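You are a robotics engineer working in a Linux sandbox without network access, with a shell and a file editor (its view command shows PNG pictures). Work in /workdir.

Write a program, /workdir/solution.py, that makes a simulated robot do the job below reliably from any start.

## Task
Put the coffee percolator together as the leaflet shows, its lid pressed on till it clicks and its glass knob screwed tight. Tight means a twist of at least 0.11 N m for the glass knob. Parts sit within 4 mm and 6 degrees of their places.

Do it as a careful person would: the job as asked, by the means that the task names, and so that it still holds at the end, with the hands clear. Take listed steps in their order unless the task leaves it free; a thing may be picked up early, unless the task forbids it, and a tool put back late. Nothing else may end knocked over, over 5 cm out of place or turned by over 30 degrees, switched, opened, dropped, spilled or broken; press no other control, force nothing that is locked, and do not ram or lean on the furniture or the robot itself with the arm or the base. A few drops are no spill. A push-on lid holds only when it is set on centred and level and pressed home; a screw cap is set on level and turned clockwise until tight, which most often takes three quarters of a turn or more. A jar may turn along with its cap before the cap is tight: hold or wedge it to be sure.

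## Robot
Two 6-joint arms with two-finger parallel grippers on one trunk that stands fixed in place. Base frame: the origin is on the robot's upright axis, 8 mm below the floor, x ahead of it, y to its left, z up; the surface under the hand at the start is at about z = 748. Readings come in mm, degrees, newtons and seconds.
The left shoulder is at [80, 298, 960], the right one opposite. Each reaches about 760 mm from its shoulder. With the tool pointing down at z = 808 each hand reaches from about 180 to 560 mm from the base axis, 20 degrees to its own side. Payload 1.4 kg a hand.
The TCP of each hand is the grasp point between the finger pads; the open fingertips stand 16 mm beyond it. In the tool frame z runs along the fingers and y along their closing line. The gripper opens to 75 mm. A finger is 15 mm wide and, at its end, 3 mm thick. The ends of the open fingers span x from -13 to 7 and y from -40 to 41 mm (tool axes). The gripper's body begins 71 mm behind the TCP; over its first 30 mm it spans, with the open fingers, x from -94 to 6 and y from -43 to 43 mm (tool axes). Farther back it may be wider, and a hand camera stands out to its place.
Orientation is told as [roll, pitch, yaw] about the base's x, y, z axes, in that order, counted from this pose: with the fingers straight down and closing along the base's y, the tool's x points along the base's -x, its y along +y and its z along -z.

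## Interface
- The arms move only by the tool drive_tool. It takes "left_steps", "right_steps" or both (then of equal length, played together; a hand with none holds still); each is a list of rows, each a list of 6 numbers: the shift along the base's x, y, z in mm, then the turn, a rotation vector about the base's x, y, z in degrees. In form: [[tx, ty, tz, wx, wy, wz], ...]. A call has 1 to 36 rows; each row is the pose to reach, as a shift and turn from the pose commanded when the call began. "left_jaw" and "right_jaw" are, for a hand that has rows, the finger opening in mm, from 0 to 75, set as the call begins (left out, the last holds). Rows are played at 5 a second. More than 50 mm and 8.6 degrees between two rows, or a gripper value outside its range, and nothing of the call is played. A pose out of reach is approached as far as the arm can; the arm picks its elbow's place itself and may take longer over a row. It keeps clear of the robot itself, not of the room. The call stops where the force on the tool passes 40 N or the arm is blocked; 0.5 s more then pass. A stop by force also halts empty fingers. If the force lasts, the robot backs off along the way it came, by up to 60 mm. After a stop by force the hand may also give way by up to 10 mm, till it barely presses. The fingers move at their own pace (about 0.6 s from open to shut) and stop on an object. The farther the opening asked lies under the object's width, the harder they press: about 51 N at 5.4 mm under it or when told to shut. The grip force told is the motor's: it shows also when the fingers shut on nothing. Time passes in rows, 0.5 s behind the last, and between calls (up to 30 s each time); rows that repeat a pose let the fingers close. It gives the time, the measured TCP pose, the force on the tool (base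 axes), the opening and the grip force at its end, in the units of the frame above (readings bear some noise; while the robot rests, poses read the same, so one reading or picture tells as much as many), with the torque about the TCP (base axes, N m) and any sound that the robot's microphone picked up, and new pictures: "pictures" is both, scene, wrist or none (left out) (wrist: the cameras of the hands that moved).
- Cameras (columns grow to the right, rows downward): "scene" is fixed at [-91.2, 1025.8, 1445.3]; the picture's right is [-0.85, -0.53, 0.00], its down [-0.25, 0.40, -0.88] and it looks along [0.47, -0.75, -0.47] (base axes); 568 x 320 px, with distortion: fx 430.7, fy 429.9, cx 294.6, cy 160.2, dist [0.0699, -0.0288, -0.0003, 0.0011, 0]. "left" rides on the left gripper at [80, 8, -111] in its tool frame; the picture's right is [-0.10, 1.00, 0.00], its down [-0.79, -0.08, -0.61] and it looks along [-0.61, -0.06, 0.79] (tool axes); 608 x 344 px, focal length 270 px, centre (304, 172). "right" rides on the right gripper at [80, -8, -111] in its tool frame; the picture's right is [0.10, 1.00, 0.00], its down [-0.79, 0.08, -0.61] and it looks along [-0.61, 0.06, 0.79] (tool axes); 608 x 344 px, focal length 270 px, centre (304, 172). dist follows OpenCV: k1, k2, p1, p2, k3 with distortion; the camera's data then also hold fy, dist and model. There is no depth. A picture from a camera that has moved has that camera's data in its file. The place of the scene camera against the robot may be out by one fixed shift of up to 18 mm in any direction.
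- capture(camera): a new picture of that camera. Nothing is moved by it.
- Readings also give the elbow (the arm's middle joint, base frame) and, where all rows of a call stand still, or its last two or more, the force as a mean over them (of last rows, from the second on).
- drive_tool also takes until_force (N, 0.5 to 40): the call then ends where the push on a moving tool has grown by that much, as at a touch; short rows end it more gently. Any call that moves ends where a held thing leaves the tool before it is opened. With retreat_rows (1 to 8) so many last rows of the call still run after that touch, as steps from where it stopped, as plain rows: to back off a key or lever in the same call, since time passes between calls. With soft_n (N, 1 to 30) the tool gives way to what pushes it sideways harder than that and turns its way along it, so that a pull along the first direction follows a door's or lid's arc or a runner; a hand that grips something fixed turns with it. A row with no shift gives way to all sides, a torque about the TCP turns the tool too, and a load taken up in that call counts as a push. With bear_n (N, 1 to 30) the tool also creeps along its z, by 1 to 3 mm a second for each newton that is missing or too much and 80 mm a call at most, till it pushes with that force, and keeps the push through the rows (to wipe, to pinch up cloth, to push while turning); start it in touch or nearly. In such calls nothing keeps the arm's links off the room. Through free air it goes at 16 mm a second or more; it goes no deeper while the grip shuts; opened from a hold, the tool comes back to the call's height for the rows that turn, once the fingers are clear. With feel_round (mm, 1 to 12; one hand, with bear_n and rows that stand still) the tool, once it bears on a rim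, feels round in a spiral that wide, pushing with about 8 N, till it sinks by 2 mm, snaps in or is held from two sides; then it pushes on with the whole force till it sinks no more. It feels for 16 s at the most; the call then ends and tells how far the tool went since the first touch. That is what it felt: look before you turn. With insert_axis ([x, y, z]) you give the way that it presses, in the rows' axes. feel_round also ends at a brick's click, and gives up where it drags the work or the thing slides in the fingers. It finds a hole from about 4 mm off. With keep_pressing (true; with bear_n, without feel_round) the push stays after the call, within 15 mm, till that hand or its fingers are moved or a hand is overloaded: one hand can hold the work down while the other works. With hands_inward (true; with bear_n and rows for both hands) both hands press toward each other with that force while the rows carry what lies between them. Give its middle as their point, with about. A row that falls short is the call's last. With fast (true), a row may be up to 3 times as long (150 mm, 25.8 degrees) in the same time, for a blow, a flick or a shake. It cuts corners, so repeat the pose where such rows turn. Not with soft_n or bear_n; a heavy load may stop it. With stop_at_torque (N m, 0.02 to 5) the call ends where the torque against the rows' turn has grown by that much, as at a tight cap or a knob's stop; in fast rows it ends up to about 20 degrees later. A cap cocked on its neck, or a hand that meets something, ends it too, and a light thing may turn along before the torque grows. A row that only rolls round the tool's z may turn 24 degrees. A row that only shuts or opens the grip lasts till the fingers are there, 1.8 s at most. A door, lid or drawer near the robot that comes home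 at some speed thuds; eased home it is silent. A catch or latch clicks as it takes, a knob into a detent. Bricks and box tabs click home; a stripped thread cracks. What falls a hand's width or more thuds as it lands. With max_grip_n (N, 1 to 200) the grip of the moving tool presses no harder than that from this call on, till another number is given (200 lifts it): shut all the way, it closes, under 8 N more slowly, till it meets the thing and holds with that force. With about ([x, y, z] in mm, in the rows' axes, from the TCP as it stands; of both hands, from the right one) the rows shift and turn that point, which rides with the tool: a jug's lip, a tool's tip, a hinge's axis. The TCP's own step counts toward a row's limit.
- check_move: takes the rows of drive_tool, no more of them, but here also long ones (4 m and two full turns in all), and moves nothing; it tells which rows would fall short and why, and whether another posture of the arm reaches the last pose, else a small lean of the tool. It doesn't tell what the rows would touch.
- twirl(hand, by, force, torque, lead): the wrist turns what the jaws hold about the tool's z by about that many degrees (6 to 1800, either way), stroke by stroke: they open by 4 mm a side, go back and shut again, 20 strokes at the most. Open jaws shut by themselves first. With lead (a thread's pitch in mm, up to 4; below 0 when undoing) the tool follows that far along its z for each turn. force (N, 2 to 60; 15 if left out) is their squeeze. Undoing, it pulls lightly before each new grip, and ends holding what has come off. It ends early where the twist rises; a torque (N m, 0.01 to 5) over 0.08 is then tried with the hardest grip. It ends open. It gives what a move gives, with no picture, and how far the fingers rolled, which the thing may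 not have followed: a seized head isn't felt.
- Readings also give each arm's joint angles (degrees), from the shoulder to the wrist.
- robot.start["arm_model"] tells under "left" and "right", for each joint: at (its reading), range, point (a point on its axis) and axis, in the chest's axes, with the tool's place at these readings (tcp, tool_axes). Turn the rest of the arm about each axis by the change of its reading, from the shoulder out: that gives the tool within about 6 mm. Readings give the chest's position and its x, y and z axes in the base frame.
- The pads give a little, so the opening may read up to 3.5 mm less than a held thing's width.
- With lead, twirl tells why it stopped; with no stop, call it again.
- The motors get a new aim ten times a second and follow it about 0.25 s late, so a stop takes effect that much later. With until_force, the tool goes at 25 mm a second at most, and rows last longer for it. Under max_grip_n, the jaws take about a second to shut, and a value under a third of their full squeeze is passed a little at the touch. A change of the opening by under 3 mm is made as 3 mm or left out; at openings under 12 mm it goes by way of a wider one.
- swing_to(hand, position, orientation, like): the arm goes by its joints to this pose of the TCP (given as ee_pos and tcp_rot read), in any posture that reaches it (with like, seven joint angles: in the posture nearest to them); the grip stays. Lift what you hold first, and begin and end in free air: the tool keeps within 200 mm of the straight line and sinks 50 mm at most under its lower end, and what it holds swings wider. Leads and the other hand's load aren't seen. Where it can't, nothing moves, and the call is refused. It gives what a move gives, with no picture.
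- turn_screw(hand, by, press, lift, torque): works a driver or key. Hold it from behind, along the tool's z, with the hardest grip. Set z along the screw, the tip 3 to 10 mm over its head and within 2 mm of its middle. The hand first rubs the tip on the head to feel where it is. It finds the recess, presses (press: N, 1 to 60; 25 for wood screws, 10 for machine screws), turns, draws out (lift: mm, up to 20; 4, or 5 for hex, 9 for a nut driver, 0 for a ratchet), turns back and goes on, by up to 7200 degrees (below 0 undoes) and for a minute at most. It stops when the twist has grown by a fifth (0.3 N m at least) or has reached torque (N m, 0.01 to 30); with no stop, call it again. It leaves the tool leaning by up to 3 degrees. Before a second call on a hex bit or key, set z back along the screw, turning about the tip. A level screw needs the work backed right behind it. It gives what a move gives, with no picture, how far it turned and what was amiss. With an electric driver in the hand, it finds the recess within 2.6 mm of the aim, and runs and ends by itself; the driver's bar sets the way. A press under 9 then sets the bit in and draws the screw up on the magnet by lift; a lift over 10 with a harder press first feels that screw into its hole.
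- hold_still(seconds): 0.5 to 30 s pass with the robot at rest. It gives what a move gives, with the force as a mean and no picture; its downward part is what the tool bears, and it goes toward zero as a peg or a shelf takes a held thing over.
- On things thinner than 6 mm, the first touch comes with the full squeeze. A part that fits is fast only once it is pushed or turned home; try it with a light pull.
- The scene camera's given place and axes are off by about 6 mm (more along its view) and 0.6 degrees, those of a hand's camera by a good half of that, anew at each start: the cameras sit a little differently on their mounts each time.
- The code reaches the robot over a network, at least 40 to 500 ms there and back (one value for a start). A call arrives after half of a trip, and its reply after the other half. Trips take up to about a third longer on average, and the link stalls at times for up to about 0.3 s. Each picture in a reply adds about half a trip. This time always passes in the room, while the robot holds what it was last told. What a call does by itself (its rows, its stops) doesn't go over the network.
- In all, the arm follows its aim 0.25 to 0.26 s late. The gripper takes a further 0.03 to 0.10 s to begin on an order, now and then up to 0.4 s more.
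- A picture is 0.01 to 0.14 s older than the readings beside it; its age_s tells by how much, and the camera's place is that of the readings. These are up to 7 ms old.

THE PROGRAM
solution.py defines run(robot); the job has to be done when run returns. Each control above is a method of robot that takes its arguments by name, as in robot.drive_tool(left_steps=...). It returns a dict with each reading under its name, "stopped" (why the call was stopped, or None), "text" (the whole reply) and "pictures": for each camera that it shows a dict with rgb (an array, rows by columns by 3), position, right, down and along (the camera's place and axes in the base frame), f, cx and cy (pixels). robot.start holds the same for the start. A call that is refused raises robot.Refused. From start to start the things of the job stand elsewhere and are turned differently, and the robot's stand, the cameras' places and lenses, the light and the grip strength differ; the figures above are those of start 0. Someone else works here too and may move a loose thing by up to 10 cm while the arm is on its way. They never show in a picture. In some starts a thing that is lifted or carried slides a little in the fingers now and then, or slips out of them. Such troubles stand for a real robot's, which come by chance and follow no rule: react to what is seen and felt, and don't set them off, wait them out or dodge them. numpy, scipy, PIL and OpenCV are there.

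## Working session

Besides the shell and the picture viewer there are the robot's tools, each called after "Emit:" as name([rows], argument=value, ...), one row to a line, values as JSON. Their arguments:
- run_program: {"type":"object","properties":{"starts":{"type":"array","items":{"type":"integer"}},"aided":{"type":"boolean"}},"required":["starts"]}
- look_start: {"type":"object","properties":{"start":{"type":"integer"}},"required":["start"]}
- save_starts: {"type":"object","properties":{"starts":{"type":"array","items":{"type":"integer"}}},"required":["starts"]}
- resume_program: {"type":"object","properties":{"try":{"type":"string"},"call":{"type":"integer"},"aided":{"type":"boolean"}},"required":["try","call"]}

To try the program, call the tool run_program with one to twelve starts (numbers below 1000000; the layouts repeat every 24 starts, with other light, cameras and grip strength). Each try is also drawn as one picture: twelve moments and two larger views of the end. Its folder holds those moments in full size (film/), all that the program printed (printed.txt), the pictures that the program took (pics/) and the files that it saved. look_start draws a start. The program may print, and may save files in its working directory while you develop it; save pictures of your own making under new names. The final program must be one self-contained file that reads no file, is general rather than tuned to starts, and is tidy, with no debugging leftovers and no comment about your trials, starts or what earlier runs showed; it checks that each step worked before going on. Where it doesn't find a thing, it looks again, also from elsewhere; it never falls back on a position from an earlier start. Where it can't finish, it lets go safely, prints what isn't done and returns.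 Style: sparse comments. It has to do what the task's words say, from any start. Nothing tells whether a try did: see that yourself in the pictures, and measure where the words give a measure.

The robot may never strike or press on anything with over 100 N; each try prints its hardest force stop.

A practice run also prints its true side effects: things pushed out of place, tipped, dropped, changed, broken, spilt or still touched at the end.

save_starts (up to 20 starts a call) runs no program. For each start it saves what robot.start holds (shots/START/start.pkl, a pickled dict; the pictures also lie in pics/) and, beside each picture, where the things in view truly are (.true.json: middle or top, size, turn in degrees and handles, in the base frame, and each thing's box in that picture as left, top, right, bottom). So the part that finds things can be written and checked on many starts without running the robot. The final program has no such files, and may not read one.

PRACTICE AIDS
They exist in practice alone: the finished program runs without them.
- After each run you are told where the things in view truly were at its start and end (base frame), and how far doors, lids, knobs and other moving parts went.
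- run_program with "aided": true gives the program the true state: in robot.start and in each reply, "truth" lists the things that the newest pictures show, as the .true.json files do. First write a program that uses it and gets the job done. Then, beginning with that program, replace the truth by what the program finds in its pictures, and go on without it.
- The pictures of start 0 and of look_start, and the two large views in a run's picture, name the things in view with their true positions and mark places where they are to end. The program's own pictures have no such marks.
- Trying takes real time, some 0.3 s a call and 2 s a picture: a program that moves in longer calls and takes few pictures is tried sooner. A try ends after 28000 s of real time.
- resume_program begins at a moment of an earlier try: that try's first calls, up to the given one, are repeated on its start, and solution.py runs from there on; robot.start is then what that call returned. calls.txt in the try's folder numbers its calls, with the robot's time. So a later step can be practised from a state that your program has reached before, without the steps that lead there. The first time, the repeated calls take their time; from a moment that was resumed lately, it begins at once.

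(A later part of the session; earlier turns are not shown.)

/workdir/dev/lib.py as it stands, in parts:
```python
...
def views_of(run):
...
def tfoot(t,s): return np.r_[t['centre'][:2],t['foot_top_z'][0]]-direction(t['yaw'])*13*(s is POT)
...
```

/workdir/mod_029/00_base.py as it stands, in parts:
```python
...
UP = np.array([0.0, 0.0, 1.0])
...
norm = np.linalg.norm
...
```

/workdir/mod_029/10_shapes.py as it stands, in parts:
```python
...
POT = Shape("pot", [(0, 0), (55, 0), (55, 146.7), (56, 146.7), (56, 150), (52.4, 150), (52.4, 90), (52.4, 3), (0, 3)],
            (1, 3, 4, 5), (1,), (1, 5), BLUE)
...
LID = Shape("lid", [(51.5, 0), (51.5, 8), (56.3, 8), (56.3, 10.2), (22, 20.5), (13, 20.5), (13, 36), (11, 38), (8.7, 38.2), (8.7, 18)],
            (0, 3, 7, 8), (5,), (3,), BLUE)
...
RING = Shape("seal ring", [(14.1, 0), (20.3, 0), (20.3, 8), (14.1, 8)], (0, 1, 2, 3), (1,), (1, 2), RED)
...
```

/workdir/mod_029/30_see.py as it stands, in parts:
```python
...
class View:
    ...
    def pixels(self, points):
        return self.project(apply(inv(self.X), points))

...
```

```bash
cd /workdir && ./L 031_start64 | grep -m1 -B5 -A3 SETBACK | cut -c1-130;  ./L 031_start64 | sed -n '/ck.*seal ring/,$p' | cut -c1-130 | head -22
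```

```text
#113#114 seat seal [1.1 -0.7 171.3] t3.0 [(.41,186 .44,102)] T[-1.1 -0.6 161. ] t20 
#115#116 seat seal [0.5 -0.7 171.8] t2.9 [(.4,187 .43,102)] T[-1.1 -0.6 161. ] t20 
#117#118 seat seal [-2.4 -0.1 197.8] t1.1 [(.2,234 .25,93)] T[-1.1 -0.6 161. ] t20 
 grip 40.3 25.4
 !stopped 388 stopped in row 4 (left hand): the held thing left the tool; the commanded pose is now the measured one
SETBACK stopped in row 4 (left hand): the held thing left the tool; the commanded pose is now the measured one
table 729.84 handle 207 ([511.0,14.0,808.0],[733.0,883.0],yaw,-155.0,tilt,0)
== ck 417 seal ring 501.2
== ck 417 settle 501.2
== ck 336 seal ring 401.3
seal ring right cost 1.84 pitch 33.0 h 2 t 401.3
#98 pick [(.75,182)] [1.86 1.48 0.51] [26.75 13.21 -47.61]
#99 pick [(.69,238)] [3.85 0.06 0.92] [1.75 -1.68 -0.04]
#100 pick [(.7,238 .69,239)] [3.8 0.23 0.61] [-0.32 0.04 -0.55]
 grip 36.8 0.8
== ck 350 over pot 420.8
#101#102 held seal [-0.9 -5. 204.1] t1.8 [(.71,221 .45,192 .71,337 .66,44)] T[-2.1 -4.6 204. ] t1 
#103#104 held seal [-1.1 1.2 185.6] t1.0 [(.74,160 .45,189 .74,296 .72,41)] T[-2.1 1.4 185. ] t1 
#105#106 held seal [1.1 -1.1 185.5] t0.9 [(.75,162 .44,191 .75,306 .67,43)] T[-0.1 -0.6 185. ] t1 
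#107#108 held seal [0.2 0.4 185.5] t0.6 [(.73,159 .44,190 .75,301 .66,42)] T[-1.1 0.4 185. ] t1 
== ck 372 settle 438.1
#109#110 seat seal [0.4 -1.9 164.3] t0.2 [(.35,142 .37,78)] T[-1.1 -0.6 161. ] t20 
#111#112 seat seal [0.9 -1.2 168.8] t2.3 [(.4,159 .57,88)] T[-1.1 -0.6 161. ] t20 
#113#114 seat seal [1.1 -0.7 171.3] t3.0 [(.41,186 .44,102)] T[-1.1 -0.6 161. ] t20 
#115#116 seat seal [0.5 -0.7 171.8] t2.9 [(.4,187 .43,102)] T[-1.1 -0.6 161. ] t20 
#117#118 seat seal [-2.4 -0.1 197.8] t1.1 [(.2,234 .25,93)] T[-1.1 -0.6 161. ] t20 
 grip 40.3 25.4
 !stopped 388 stopped in row 4 (left hand): the held thing left the tool; the commanded pose is now the measured one
SETBACK stopped in row 4 (left hand): the held thing left the tool; the commanded pose is now the measured one
table 729.84 handle 207 ([511.0,14.0,808.0],[733.0,883.0],yaw,-155.0,tilt,0)
== ck 417 seal ring 501.2
```

```bash
cd /workdir && cat > dev/a.py <<'E'
from dev.lib import *
V=views_of('031_start64')
V=[v for v in V if 430<v.clock<450]
ims=[]
for v in V[-6:]:
    c=v.pixels(tfoot(v.T[POT],POT)+175*UP).astype(int);w=int(v.f*45/norm(v.X[:3,3]-tfoot(v.T[POT],POT)-175*UP))
    ims.append(cv2.resize((255*(v.rgb[c[1]-w:c[1]+w,c[0]-w:c[0]+w]/255)**.7).astype('u1'),(420,420),interpolation=cv2.INTER_CUBIC)[::-1,::-1]);print(v.clock,v.T[RING],v.T[LID]['centre'])
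cv2.imwrite('pics/m.png',np.vstack([np.hstack(ims[::2]),np.hstack(ims[1::2])])[...,::-1])
E
python3 -m dev.a
```

```text
432.4 {'name': 'seal ring', 'centre': [523.0, 19.0, 923.0], 'size': [42.0, 42.0, 8.0], 'yaw': -21.0, 'tilt': 1, 'foot_top_z': [918.0, 927.0]} [523.0, 19.0, 894.0]
432.4 {'name': 'seal ring', 'centre': [523.0, 19.0, 923.0], 'size': [42.0, 42.0, 8.0], 'yaw': -21.0, 'tilt': 1, 'foot_top_z': [918.0, 927.0]} [523.0, 19.0, 894.0]
433.8 {'name': 'seal ring', 'centre': [522.0, 20.0, 923.0], 'size': [42.0, 42.0, 8.0], 'yaw': -23.0, 'tilt': 1, 'foot_top_z': [918.0, 927.0]} [523.0, 19.0, 894.0]
433.8 {'name': 'seal ring', 'centre': [522.0, 20.0, 923.0], 'size': [42.0, 42.0, 8.0], 'yaw': -23.0, 'tilt': 1, 'foot_top_z': [918.0, 927.0]} [523.0, 19.0, 894.0]
446.1 {'name': 'seal ring', 'centre': [522.0, 19.0, 908.0], 'size': [42.0, 42.0, 8.0], 'yaw': -13.0, 'tilt': 20, 'foot_top_z': [894.0, 922.0]} [523.0, 19.0, 894.0]
446.1 {'name': 'seal ring', 'centre': [522.0, 19.0, 908.0], 'size': [42.0, 42.0, 8.0], 'yaw': -13.0, 'tilt': 20, 'foot_top_z': [894.0, 922.0]} [523.0, 19.0, 894.0]
```

View /workdir/pics/m.png

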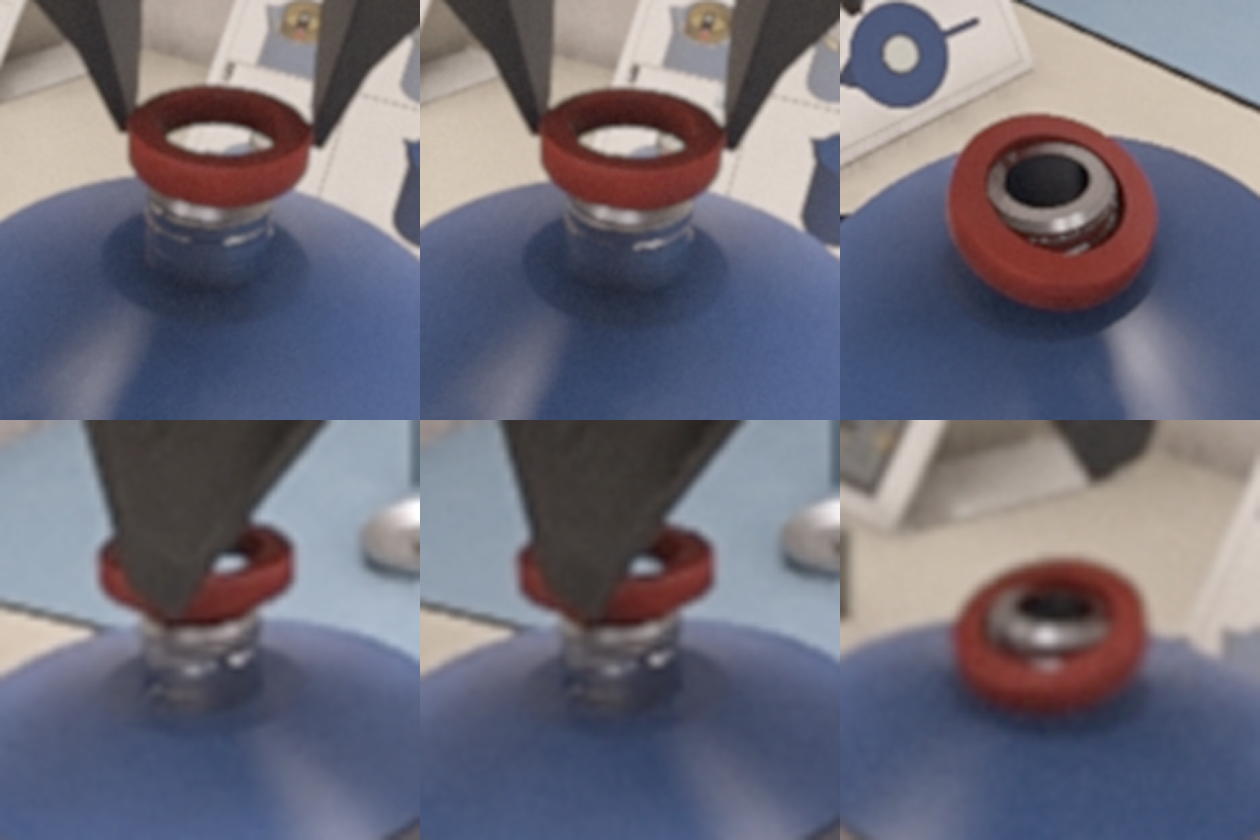

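```bash
cd /workdir && wc -l mod/*.py && cat build.sh
```

```text
  110 mod/00_base.py
  129 mod/10_shapes.py
  127 mod/20_kin.py
  154 mod/25_arm.py
  363 mod/30_see.py
  146 mod/40_scene.py
  266 mod/50_plan.py
  263 mod/60_job.py
  314 mod/70_assemble.py
 1872 total
cd /workdir; cat mod/*.py dev/head.py $1 > solution.py; python3 -m py_compile solution.py
```

```bash
cd /workdir && cat mod/00_base.py mod/10_shapes.py mod/20_kin.py mod/25_arm.py
```

```text
"""Assembles the coffee percolator with two arms, guided by the hand cameras.

Lengths are in mm, angles in degrees, poses are 4x4 matrices in the base frame.
"""
from dataclasses import dataclass, field
from functools import cached_property, lru_cache
from itertools import product
from operator import itemgetter

import cv2
import numpy as np
from scipy.spatial import cKDTree
from scipy.spatial.transform import Rotation

RAD = np.pi / 180
UP = np.array([0.0, 0.0, 1.0])
DOWNWARD = np.diag([-1.0, 1.0, -1.0, 1.0])
norm = np.linalg.norm
first = itemgetter(0)


class Setback(Exception):
    """A step did not work out."""


# ---------------------------------------------------------------- geometry

def unit(v):
    return v / (norm(v, axis=-1, keepdims=True) + 1e-12)


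def pose(shift=(0, 0, 0), turn=(0, 0, 0)):
    X = np.eye(4)
    X[:3, :3] = cv2.Rodrigues(np.array(turn, float) * RAD)[0]
    X[:3, 3] = shift
    return X


def motion(step):
    return pose(step[:3], step[3:])


def twist(X):
    return np.r_[X[:3, 3], Rotation.from_matrix(X[:3, :3]).as_rotvec(degrees=True)]


def inv(X):
    return np.linalg.inv(X)


def apply(X, points):
    return np.asarray(points) @ X[:3, :3].T + X[:3, 3]


def shifted(X, shift):
    return pose(shift) @ X


def skew(v):
    return np.array([[0, -v[2], v[1]], [v[2], 0, -v[0]], [-v[1], v[0], 0]])


def carry(source, target):
    """Maps a small motion given in one frame to the same motion in another."""
    X = inv(target) @ source
    M = np.zeros((6, 6))
    M[:3, :3] = M[3:, 3:] = X[:3, :3]
    M[:3, 3:] = skew(X[:3, 3]) @ X[:3, :3] * RAD
    return M


def tool_pose(place, heading, pitch):
    return pose(place, (0, 0, heading)) @ pose(turn=(0, -pitch, 0)) @ DOWNWARD


def bearing(v):
    return np.arctan2(v[..., 1], v[..., 0]) / RAD


def direction(angle):
    angle = np.asarray(angle) * RAD
    return np.stack([np.cos(angle), np.sin(angle), 0 * angle], -1)


def tilt(X):
    return np.arccos(np.clip(X[2, 2], -1, 1)) / RAD


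def distance(A, B):
    return max(norm(B[:3, 3] - A[:3, 3]), 5 * norm(twist(B @ inv(A))[3:]))


def deviation(A, B, point):
    return np.r_[apply(A, point) - apply(B, point), twist(A @ inv(B))[3:]]


def between(A, B, share):
    X = pose(turn=twist(B @ inv(A))[3:] * share) @ A
    X[:3, 3] = A[:3, 3] + (B[:3, 3] - A[:3, 3]) * share
    return X


def grid(*axes):
    return np.stack(np.meshgrid(*axes, indexing="ij"), -1).reshape(-1, len(axes)).astype(float)


def span(reach, step):
    return np.arange(-reach, reach + step / 2, step)


# ---------------------------------------------------------------- the parts

BLUE, GOLD, RED, GREY, WIRE, TABLE = range(8, 14)
POT_HEIGHT = 150.0


@dataclass(eq=False)
class Shape:
    """A solid of revolution. Rims, walls, faces and brows (rims seen only in outline) index its (r, z) profile."""
    name: str
    profile: np.ndarray
    rims: tuple
    walls: tuple
    faces: tuple
    colour: int
    brows: tuple = ()
    rough: float = 0.05

    def __post_init__(self):
        self.profile = np.array(self.profile, float)
        self.radius, self.height = self.profile.max(0)

    def hides(self, points, eye):
        length = norm(eye - points, axis=1, keepdims=True)
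        ray = (eye - points) / length
        r, z = self.profile.T
        dr, dz = (np.roll(self.profile, -1, 0) - self.profile).T
        dz = np.where(abs(dz) < 1e-3, 1e-3, dz)
        r0, r1 = r + dr / dz * (points[:, 2:] - z), dr / dz * ray[:, 2:]
        a = (ray[:, :2] ** 2).sum(1, keepdims=True) - r1 * r1
        b = (points[:, :2] * ray[:, :2]).sum(1, keepdims=True) - r0 * r1
        c = (points[:, :2] ** 2).sum(1, keepdims=True) - r0 * r0
        disc = b * b - a * c
        hidden = np.zeros(len(points), bool)
        for sign in (-1, 1):
            t = (-b + sign * np.sqrt(np.maximum(disc, 0))) / (a + 1e-12)
            s = (points[:, 2:] + t * ray[:, 2:] - z) / dz
            hidden |= ((disc > 0) & (t > 0.5) & (t < length) & (s >= 0) & (s <= 1)).any(1)
        return hidden

    def edges(self, eye, step):
        """Points and tangents of the edges that are seen from the eye."""
        points, tangents = [], []
        for i in self.rims + self.brows:
            r, z = self.profile[i]
            n = int(np.clip(2 * np.pi * r / step, 8, 160))
            angle = bearing(eye) + (np.arange(n) + 0.5) * 360 / n
            if i in self.brows:
                facing = [dz * (direction(angle) @ eye - r) > dr * (eye[2] - z) for dr, dz in np.diff(self.profile[i - 1:i + 2], axis=0)]
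                angle = angle[facing[0] != facing[1]]
            points.append(r * direction(angle) + z * UP)
            tangents.append(direction(angle + 90))
        away = norm(eye[:2]) + 1e-6
        for i in self.walls:
            (r, z), (dr, dz) = self.profile[i], self.profile[i + 1] - self.profile[i]
            cosine = (r + dr / dz * (eye[2] - z)) / away
            if abs(cosine) < 1:
                n = int(np.clip(np.hypot(dr, dz) * away / norm(eye) / step, 1, 40))
                s = (np.arange(n)[:, None] + 0.5) / n
                for sign in (-1, 1):
                    out = direction(bearing(eye) + sign * np.arccos(cosine) / RAD)
                    points.append((r + s * dr) * out + (z + s * dz) * UP)
                    tangents.append(np.tile(unit(dr * out + dz * UP), (n, 1)))
        points, tangents = np.vstack(points), np.vstack(tangents)
        seen = ~self.hides(points, eye)
        return points[seen], tangents[seen]

    @cached_property
    def skin(self):
        spots = [self.profile[i] * (1 - s) + self.profile[i + 1] * s for i in self.faces for s in (0.3, 0.7)]
        return np.vstack([r * direction(np.arange(0, 360, 30) + 15 * k) + z * UP for k, (r, z) in enumerate(spots)])

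    @cached_property
    def hull(self):
        return np.vstack([r * direction(np.arange(0, 360, 20)) + z * UP for r, z in self.profile])

    @lru_cache(maxsize=4000)
    def pattern(self, away, above):
        """Edges, coloured spots and surrounding table as seen from a camera at (away, 0, above)."""
        eye = np.array([away, 0.0, above])
        around = (self.radius + 8) * direction(np.arange(0, 360, 24))
        step = np.clip(self.radius / 5, 2, 10)
        return *self.edges(eye, step), self.skin[~self.hides(self.skin, eye)], around[~self.hides(around, eye)]


POT = Shape("pot", [(0, 0), (55, 0), (55, 146.7), (56, 146.7), (56, 150), (52.4, 150), (52.4, 90), (52.4, 3), (0, 3)],
            (1, 3, 4, 5), (1,), (1, 5), BLUE)
STEM = Shape("stem", [(0, 0), (34, 1), (22, 8), (3.9, 12), (3.9, 63), (7.2, 63), (7.2, 66), (3.9, 66), (3.9, 154.5),
                      (2, 157), (0, 157)], (1, 5, 6, 9), (3, 7, 8), (1, 2), GREY)
SPRING = Shape("spring", [(5.1, 1.3), (6.6, 1.3), (6.6, 18.7), (5.1, 18.7)], (1, 2), (1,), (1, 2), WIRE, rough=0.4)
BASKET = Shape("basket", [(4.5, 0), (44.5, 0), (44.5, 40), (43.1, 40), (43.1, 2), (7.3, 2), (7.3, 39.5), (4.5, 39.5)],
               (1, 2, 3, 6, 7), (1, 5), (3, 4), GREY)
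FILTER = Shape("filter", [(8, 0), (38, 0), (38, 30.3), (39.5, 30.3), (39.5, 33), (36.5, 33), (36.5, 2), (10.8, 2),
                          (10.8, 33), (8, 33)], (1, 3, 4, 5, 7, 8), (1, 7), (1, 5, 6), GOLD)
PLATE = Shape("plate", [(4.3, 0), (45.3, 0), (45.3, 3), (10.7, 3), (10.7, 14), (4.3, 14)], (1, 2, 3, 4, 5), (3,), (2,), GREY)
LID = Shape("lid", [(51.5, 0), (51.5, 8), (56.3, 8), (56.3, 10.2), (22, 20.5), (13, 20.5), (13, 36), (11, 38), (8.7, 38.2), (8.7, 18)],
            (0, 3, 7, 8), (5,), (3,), BLUE)
CLOSED_POT = Shape("pot", [*POT.profile[:5], *(LID.profile[2:] + (0, 142)), (0, 160)], (1, 3, 6, 10, 11), (1, 8), (1, 6), BLUE)
RING = Shape("seal ring", [(14.1, 0), (20.3, 0), (20.3, 8), (14.1, 8)], (0, 1, 2, 3), (1,), (1, 2), RED)
KNOB = Shape("knob", [(0, 0), (20.4, 0.6), (20.5, 13.3), (19.6, 14), (19.4, 22.5), (16.5, 27.5), (9, 30.5), (0, 31)],
             (1, 2), (1, 3, 4, 5), (3, 4, 5), GREY, (4, 5, 6))
PARTS = (STEM, SPRING, BASKET, FILTER, PLATE, LID, RING, KNOB)


@dataclass(eq=False)
class Thing:
    """A part at a pose, with the pose expected of it and how far it may lie from that."""
    shape: Shape
    X: np.ndarray
    slack: tuple = (60, 60, 0.2, 0.1, 0.1, 1)
    on_table: bool = True
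    pivot: float = 0.0

    def __post_init__(self):
        self.expected = self.X.copy()

    @property
    def spread(self):
        return carry(pose(self.pivot * UP), np.eye(4)) * self.slack

    @property
    def foot(self):
        return self.X[:3, 3]

    @property
    def top(self):
        return apply(self.X, self.shape.height * UP)


# ---------------------------------------------------------------- the arms' build

JOINT_POINTS = np.array([(60, 0, 919.1), (80, 0, 960), (80, 0, 1224), (325, 0, 1284), (325, 0, 1210), (325, 0, 1210)])
JOINT_AXES = np.array([(0, 0, 1), (0, 1, 0), (0, 1, 0), (0, 1, 0), (-1, 0, 0), (0, 0, -1)], float)
LINKS = [pose(step) for step in np.diff(np.vstack([JOINT_POINTS, (281, 0, 1043.7)]), axis=0)]
UPPER_ARM, FOREARM, FULL_STRETCH = 264.0, np.hypot(245, 60), 511.0
TRUNK_FRONT, TRUNK_TOP = 195.0, 1000.0
JOINT_LOW = np.array([-120, -60, -75, -140, -80, -112])
JOINT_HIGH = np.array([120, 112, 70, -5, 80, 112])

# A finger in the tool frame, y counted from its pad.
FINGER_EDGE = np.array([(6, 20.64, -45), (6, 14.4, -30), (6, 10.19, -20), (6, 6.18, -10), (6, 4.5, 0), (6, 1.83, 15),
                        (6, 0.67, 16), (6, -0.78, 16), (-5, -0.66, 16), (-13, -0.81, 7), (-27, -0.4, -11),
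                        (-42, 0.68, -28)]) - (-0.8, 0, 3.2)
FINGER_PIECES = (np.vstack([FINGER_EDGE[3:11], (-27, 4, -14)]),
                 np.array([(6.8, -0.7, -13), (6.8, 6.2, -13), (-27, -0.4, -14), (-27, 4, -14), (6.8, 28, -59),
                           (6.8, 0, -71), (6.8, 20, -71), (-55, 0, -43), (-55, 14, -58), (-55, 0, -71)]),
                 np.array([(-55, 0, -43), (-95, 0, -54), (-95, 6, -54), (-55, 14, -58), (-55, 14, -71), (-95, 0, -71),
                           (-55, 0, -71), (-95, 6, -71)]))
HAND_PIECES = (grid((-94, 6), (-44, 44), (-101, -70)), grid((-80, -8), (-36, 36), (-200, -101)))
CAMERA_PIECES = (np.array([(x, y, z) for x, z in ((104, -121), (88, -101), (68, -117), (84, -137)) for y in (-21, 21)]),
                 grid((-8, 80), (-14, 14), (-140, -120)))


def hand_pieces(opening):
    return [(piece + (0, opening / 2, 0)) * (1, sign, 1) for piece in FINGER_PIECES for sign in (-1, 1)] + list(HAND_PIECES)


def chain(side, q, errors=None):
    """The frames of the six joints and of the tool, each with a small error of its own if given."""
    if errors is not None:
        q, errors = q + joint_shift(q, errors[:3]), np.r_[0, 0, 0, errors[3:]]
    X = pose(JOINT_POINTS[0] + (0, 300 * side, 0))
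    frames = []
    for i in range(7):
        if errors is not None:
            X = X @ motion(errors[6 * i:6 * i + 6])
        frames.append(X)
        if i < 6:
            X = X @ pose(turn=JOINT_AXES[i] * q[i]) @ LINKS[i]
        if i == 5:
            X = X @ DOWNWARD
    return frames


def joint_shift(q, shift):
    """The turns by which the joints shift the tool. They are limited, so the shift fades as the arm stretches."""
    frames = np.array(chain(0, q))
    axes = np.einsum("nij,nj->ni", frames[:6, :3, :3], JOINT_AXES)
    J = np.c_[np.cross(axes, frames[6, :3, 3] - frames[:6, :3, 3]) * RAD, axes]
    turn = np.linalg.solve(J @ J.T + 1e-6 * np.eye(6), J[:, :3] @ shift)
    return turn / max(abs(turn).max() / 10, 1)


def solve_joints(side, X):
    """Joint angles of the ideal arm for tool poses, and how far these stretch it."""
    wrist = X[..., :3, 3] - 44 * X[..., :3, 0] - 166.3 * X[..., :3, 2] - (60, 300 * side, 960)
    q1 = bearing(wrist)
    R = X[..., :3, :3] @ DOWNWARD[:3, :3]
    out, across = (np.einsum("...i,...ij->...j", direction(q1 + turn), R) for turn in (0, 90))
    lean = np.arctan2(out[..., 2], R[..., 2, 2])
    q5 = np.arcsin(np.clip(across[..., 2], -1, 1))
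    q6 = -np.arctan2(across[..., 0], across[..., 1])
    r, z = norm(wrist[..., :2], axis=-1) - 20 + 74 * np.sin(lean), wrist[..., 2] + 74 * np.cos(lean)
    stretch = np.hypot(r, z)
    q2 = np.arctan2(r, z) - np.arccos(np.clip((stretch ** 2 + UPPER_ARM ** 2 - FOREARM ** 2) / (2 * stretch * UPPER_ARM), -1, 1))
    q3 = np.arccos(np.clip((stretch ** 2 - UPPER_ARM ** 2 - FOREARM ** 2) / (2 * UPPER_ARM * FOREARM), -1, 1)) - np.arctan2(245, 60)
    return np.stack([q1 * RAD, q2, q3, lean - q2 - q3, q5, q6], -1) / RAD, stretch


def link_error_weights():
    """Inverse covariance of the link errors. Most lies in the wrist, and leaves the TCP right at one posture."""
    sigma = np.tile([0.6, 0.6, 0.6, 0.3, 0.2, 0.2], (7, 1))
    sigma[3, 4], sigma[4, 3], sigma[5, 5], sigma[6, 1], sigma[0, 4] = 2.5, 1.5, 2.0, 2.5, 0.4
    frames = chain(0, [0, 26, 4, -30, 0, 0])
    spread = np.eye(42)
    for i in (3, 4, 5):
        spread[:3, 6 * i + 3:6 * i + 6] = -carry(frames[i], pose(frames[6][:3, 3]))[:3, 3:]
    spread *= sigma.ravel()
    return inv(spread @ spread.T)


LINK_ERROR_WEIGHTS = link_error_weights()


def camera_pose(picture):
    X = pose(picture["position"])
    X[:3, :3] = Rotation.from_matrix(np.array([picture[k] for k in ("right", "down", "along")]).T).as_matrix()
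    return X


class Limb:
    """What is known of one arm's true build."""

    def __init__(self, name, start):
        self.name = name
        self.side = 1 if name == "left" else -1
        self.root = np.array([60.0, 300.0 * self.side, 0.0])
        self.errors = np.zeros(42)
        self.mount = self.told_mount = inv(self.read_pose(start)) @ camera_pose(start["pictures"][name])
        self.table_tint = None

    def read_pose(self, reply):
        X = pose(reply[self.name + "_ee_pos"])
        X[:3, :3] = Rotation.from_euler("xyz", reply[self.name + "_tcp_rot"], degrees=True).as_matrix()
        return X @ DOWNWARD

    def read_joints(self, reply):
        return solve_joints(self.side, self.read_pose(reply))[0]

    def tool_at(self, q):
        return chain(self.side, q, self.errors)[6]

    def joints_for(self, X):
        """The joint readings at which the tool truly is at X, or None."""
        ideal = X
        for _ in range(16):
            q, stretch = solve_joints(self.side, ideal)
            reached = self.tool_at(q)
            if distance(reached, X) < 0.05:
                break
            ideal = X @ inv(reached) @ chain(self.side, q)[6]
        if 170 < stretch < FULL_STRETCH + 2 and (q > JOINT_LOW - 1).all() and (q < JOINT_HIGH + 1).all():
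            return q
        return None


# ---------------------------------------------------------------- moving

# How far an aim must lead each joint to overcome its friction, turning backward and forward.
FRICTION = np.array([(0.4, 1.8, 1.3, 1.15, 0.95, 0.8), (0.4, 1.45, 0.6, 1.2, 0.95, 0.7)])
STIFFNESS = np.array([80, 80, 80, 15, 10, 10]) * 1000 * RAD
TAP_FLOOR = np.array([(0.8, 2.6, 1.6, 2.0, 1.7, 1.3), (0.8, 2.1, 0.9, 1.8, 1.7, 1.3)])
TAP_SCATTER = np.array([0.1, 0.1, 0.25, 0.08, 0.06, 0.1])
TAP_GAIN = 0.5
JOINTS = np.arange(6)


class Body:
    """The robot, with its newest readings."""

    def __init__(self, robot):
        self.robot, self.reply = robot, robot.start
        self.heard = ""

    def call(self, control, **arguments):
        try:
            reply = getattr(self.robot, control)(**arguments)
        except self.robot.Refused as refusal:
            raise Setback(f"a move was refused ({refusal})") from refusal
        self.reply = {**self.reply, **reply}
        self.heard += str(reply.get("heard", ""))
        called(control, reply)  # DEV
        return self.reply


class Arm(Limb):
    def __init__(self, name, body):
        super().__init__(name, body.reply)
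        self.body = body
        self.aim = None
        self.friction, self.tap_floor = FRICTION.copy(), TAP_FLOOR.copy()

    @property
    def q(self):
        return self.read_joints(self.body.reply)

    @property
    def tool(self):
        return self.tool_at(self.q)

    @property
    def opening(self):
        return self.body.reply[self.name + "_opening"]

    @property
    def torque(self):
        return self.body.reply[self.name + "_wrist_torque"][2]

    def levers(self, q, point):
        """The motion of a point that rides with the tool, for a degree of each joint."""
        tool = self.tool_at(q)
        return np.array([deviation(self.tool_at(q + turn), tool, point) for turn in np.eye(6) / 10]).T * 10

    def lead_for(self, q, point, wrench):
        """How far the aims must lead the joints for the tool to exert this force (N) and torque (N mm)."""
        levers = self.levers(q, point) / [[RAD], [RAD], [RAD], [1], [1], [1]]
        return levers[:len(wrench)].T @ wrench / STIFFNESS

    def loading(self, q):
        """The shoulder's friction grows as the arm reaches out."""
        frames = chain(0, np.r_[0, q[1:]])
        return np.where(JOINTS == 1, (frames[5][0, 3] + frames[6][0, 3] - 80) / 880, 1)

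    def rest(self):
        """Makes the present pose the commanded one."""
        reply = self.body.reply
        self.body.call("swing_to", hand=self.name, position=reply[self.name + "_ee_pos"],
                       orientation=reply[self.name + "_tcp_rot"], like=reply[self.name + "_joint angles"])
        self.aim = self.read_pose(reply)

    def play(self, aims, jaw=None, **options):
        if jaw is not None:
            options[self.name + "_jaw"] = float(np.clip(jaw, 0, 75))
        for k in range(0, len(aims), 36):
            if self.aim is None:
                self.rest()
            poses = [chain(self.side, q)[6] for q in aims[k:k + 36]]
            rows = [[*(X[:3, 3] - self.aim[:3, 3]), *twist(X @ inv(self.aim))[3:]] for X in poses]
            reply = self.body.call("drive_tool", fast=True, **{self.name + "_steps": rows}, **options)
            self.aim = None if reply["stopped"] or "approached as far" in reply["text"] else poses[-1]
            if reply["stopped"]:
                raise Setback(reply["stopped"])

    def led(self, track):
        """Aims that make the joints run through the track in spite of their friction, and their last directions."""
        steps = np.diff(np.vstack([self.q, track]), axis=0)
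        way = np.tanh(steps / (abs(steps).max(1, keepdims=True) + 1e-6) / 0.03)
        lead = way * np.where(way > 0, self.friction[1], self.friction[0]) * [self.loading(q) for q in track]
        return list(track + lead), way[-1] * (abs(steps[-3:].sum(0)) > 0.8)

    def follow(self, track, jaw=None, push=None, free=True, **options):
        aims, way = self.led(track)
        aims += [aims[-1], aims[-1], track[-1]]
        if push is not None:
            aims = [q + self.lead_for(q, *push) for q in aims]
        self.play(aims, jaw, **options)
        if distance(self.tool, self.tool_at(track[-1])) > 40:
            raise Setback("a pose was not reached")
        if free and push is None and self.aim is not None:
            log('move', self.name, track, way, self.friction.copy(), self.q)  # DEV
            self.friction[(way > 0).astype(int), JOINTS] += 0.25 * ((track[-1] - self.q) * way).clip(-0.6, 0.6)

    def track(self, goals, step):
        """Joint readings along straight lines through the goals."""
        track, start = [], self.tool
        for goal in goals:
            turn = norm(twist(goal @ inv(start))[3:])
            count = int(max(norm(goal[:3, 3] - start[:3, 3]), 6 * turn) / step) + 1
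            shares = np.r_[np.arange(1, count), count - 0.3, count] / count
            track += [self.joints_for(between(start, goal, share)) for share in shares]
            start = goal
        if track[-1] is None:
            raise Setback("a pose is out of reach")
        return np.array([q for q in track if q is not None])

    def move(self, *goals, step=40, **options):
        self.follow(self.track(goals, step), **options)

    def nudge(self, goal, point, allowed, push=None):
        """Taps the fewest and finest joints until the point is where it would be with the tool at the goal."""
        allowed = np.array(allowed, float)
        self.tap_floor += 0.2 * (TAP_FLOOR - self.tap_floor)
        for _ in range(12):
            q, error = self.q, deviation(goal, self.tool, point) / allowed
            if abs(error).max() < 1:
                return True
            levers = self.levers(q, point) / allowed[:, None]
            plans = []
            for used in list(product((0, 1), repeat=6))[1:]:
                turn = np.linalg.solve((levers * used).T @ (levers * used) + 0.02 * np.eye(6), (levers * used).T @ error)
                left = abs(levers @ turn - error)
                scatter = norm(levers * used * (TAP_SCATTER + 0.2 * abs(turn)))
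                plans.append((scatter + norm(left) ** 2 + 30 * max(left.max() - 0.75, 0), turn))
            turn = min(plans, key=first)[1]
            turn *= min(1, 1.8 / abs(turn).max())
            way, floors = np.sign(turn), ((turn > 0).astype(int), JOINTS)
            base = q if push is None else q + self.lead_for(q, *push)
            self.play([base + way * self.tap_floor[floors] * self.loading(q) + turn / TAP_GAIN, base + turn])
            went = (self.q - q) * way
            log('tap', self.name, turn, self.tap_floor[floors].copy(), went, error * allowed)  # DEV
            self.tap_floor[floors] += abs(way) * np.where(went < 0.06, 0.25, (abs(turn) - went).clip(-0.3, 0.3))
            self.tap_floor = np.minimum(self.tap_floor, TAP_FLOOR + 1.3)
        return False

    def grip(self, opening, force=200):
        if self.aim is None:
            self.rest()
        self.play([solve_joints(self.side, self.aim)[0]] * 3, opening, max_grip_n=force)
```

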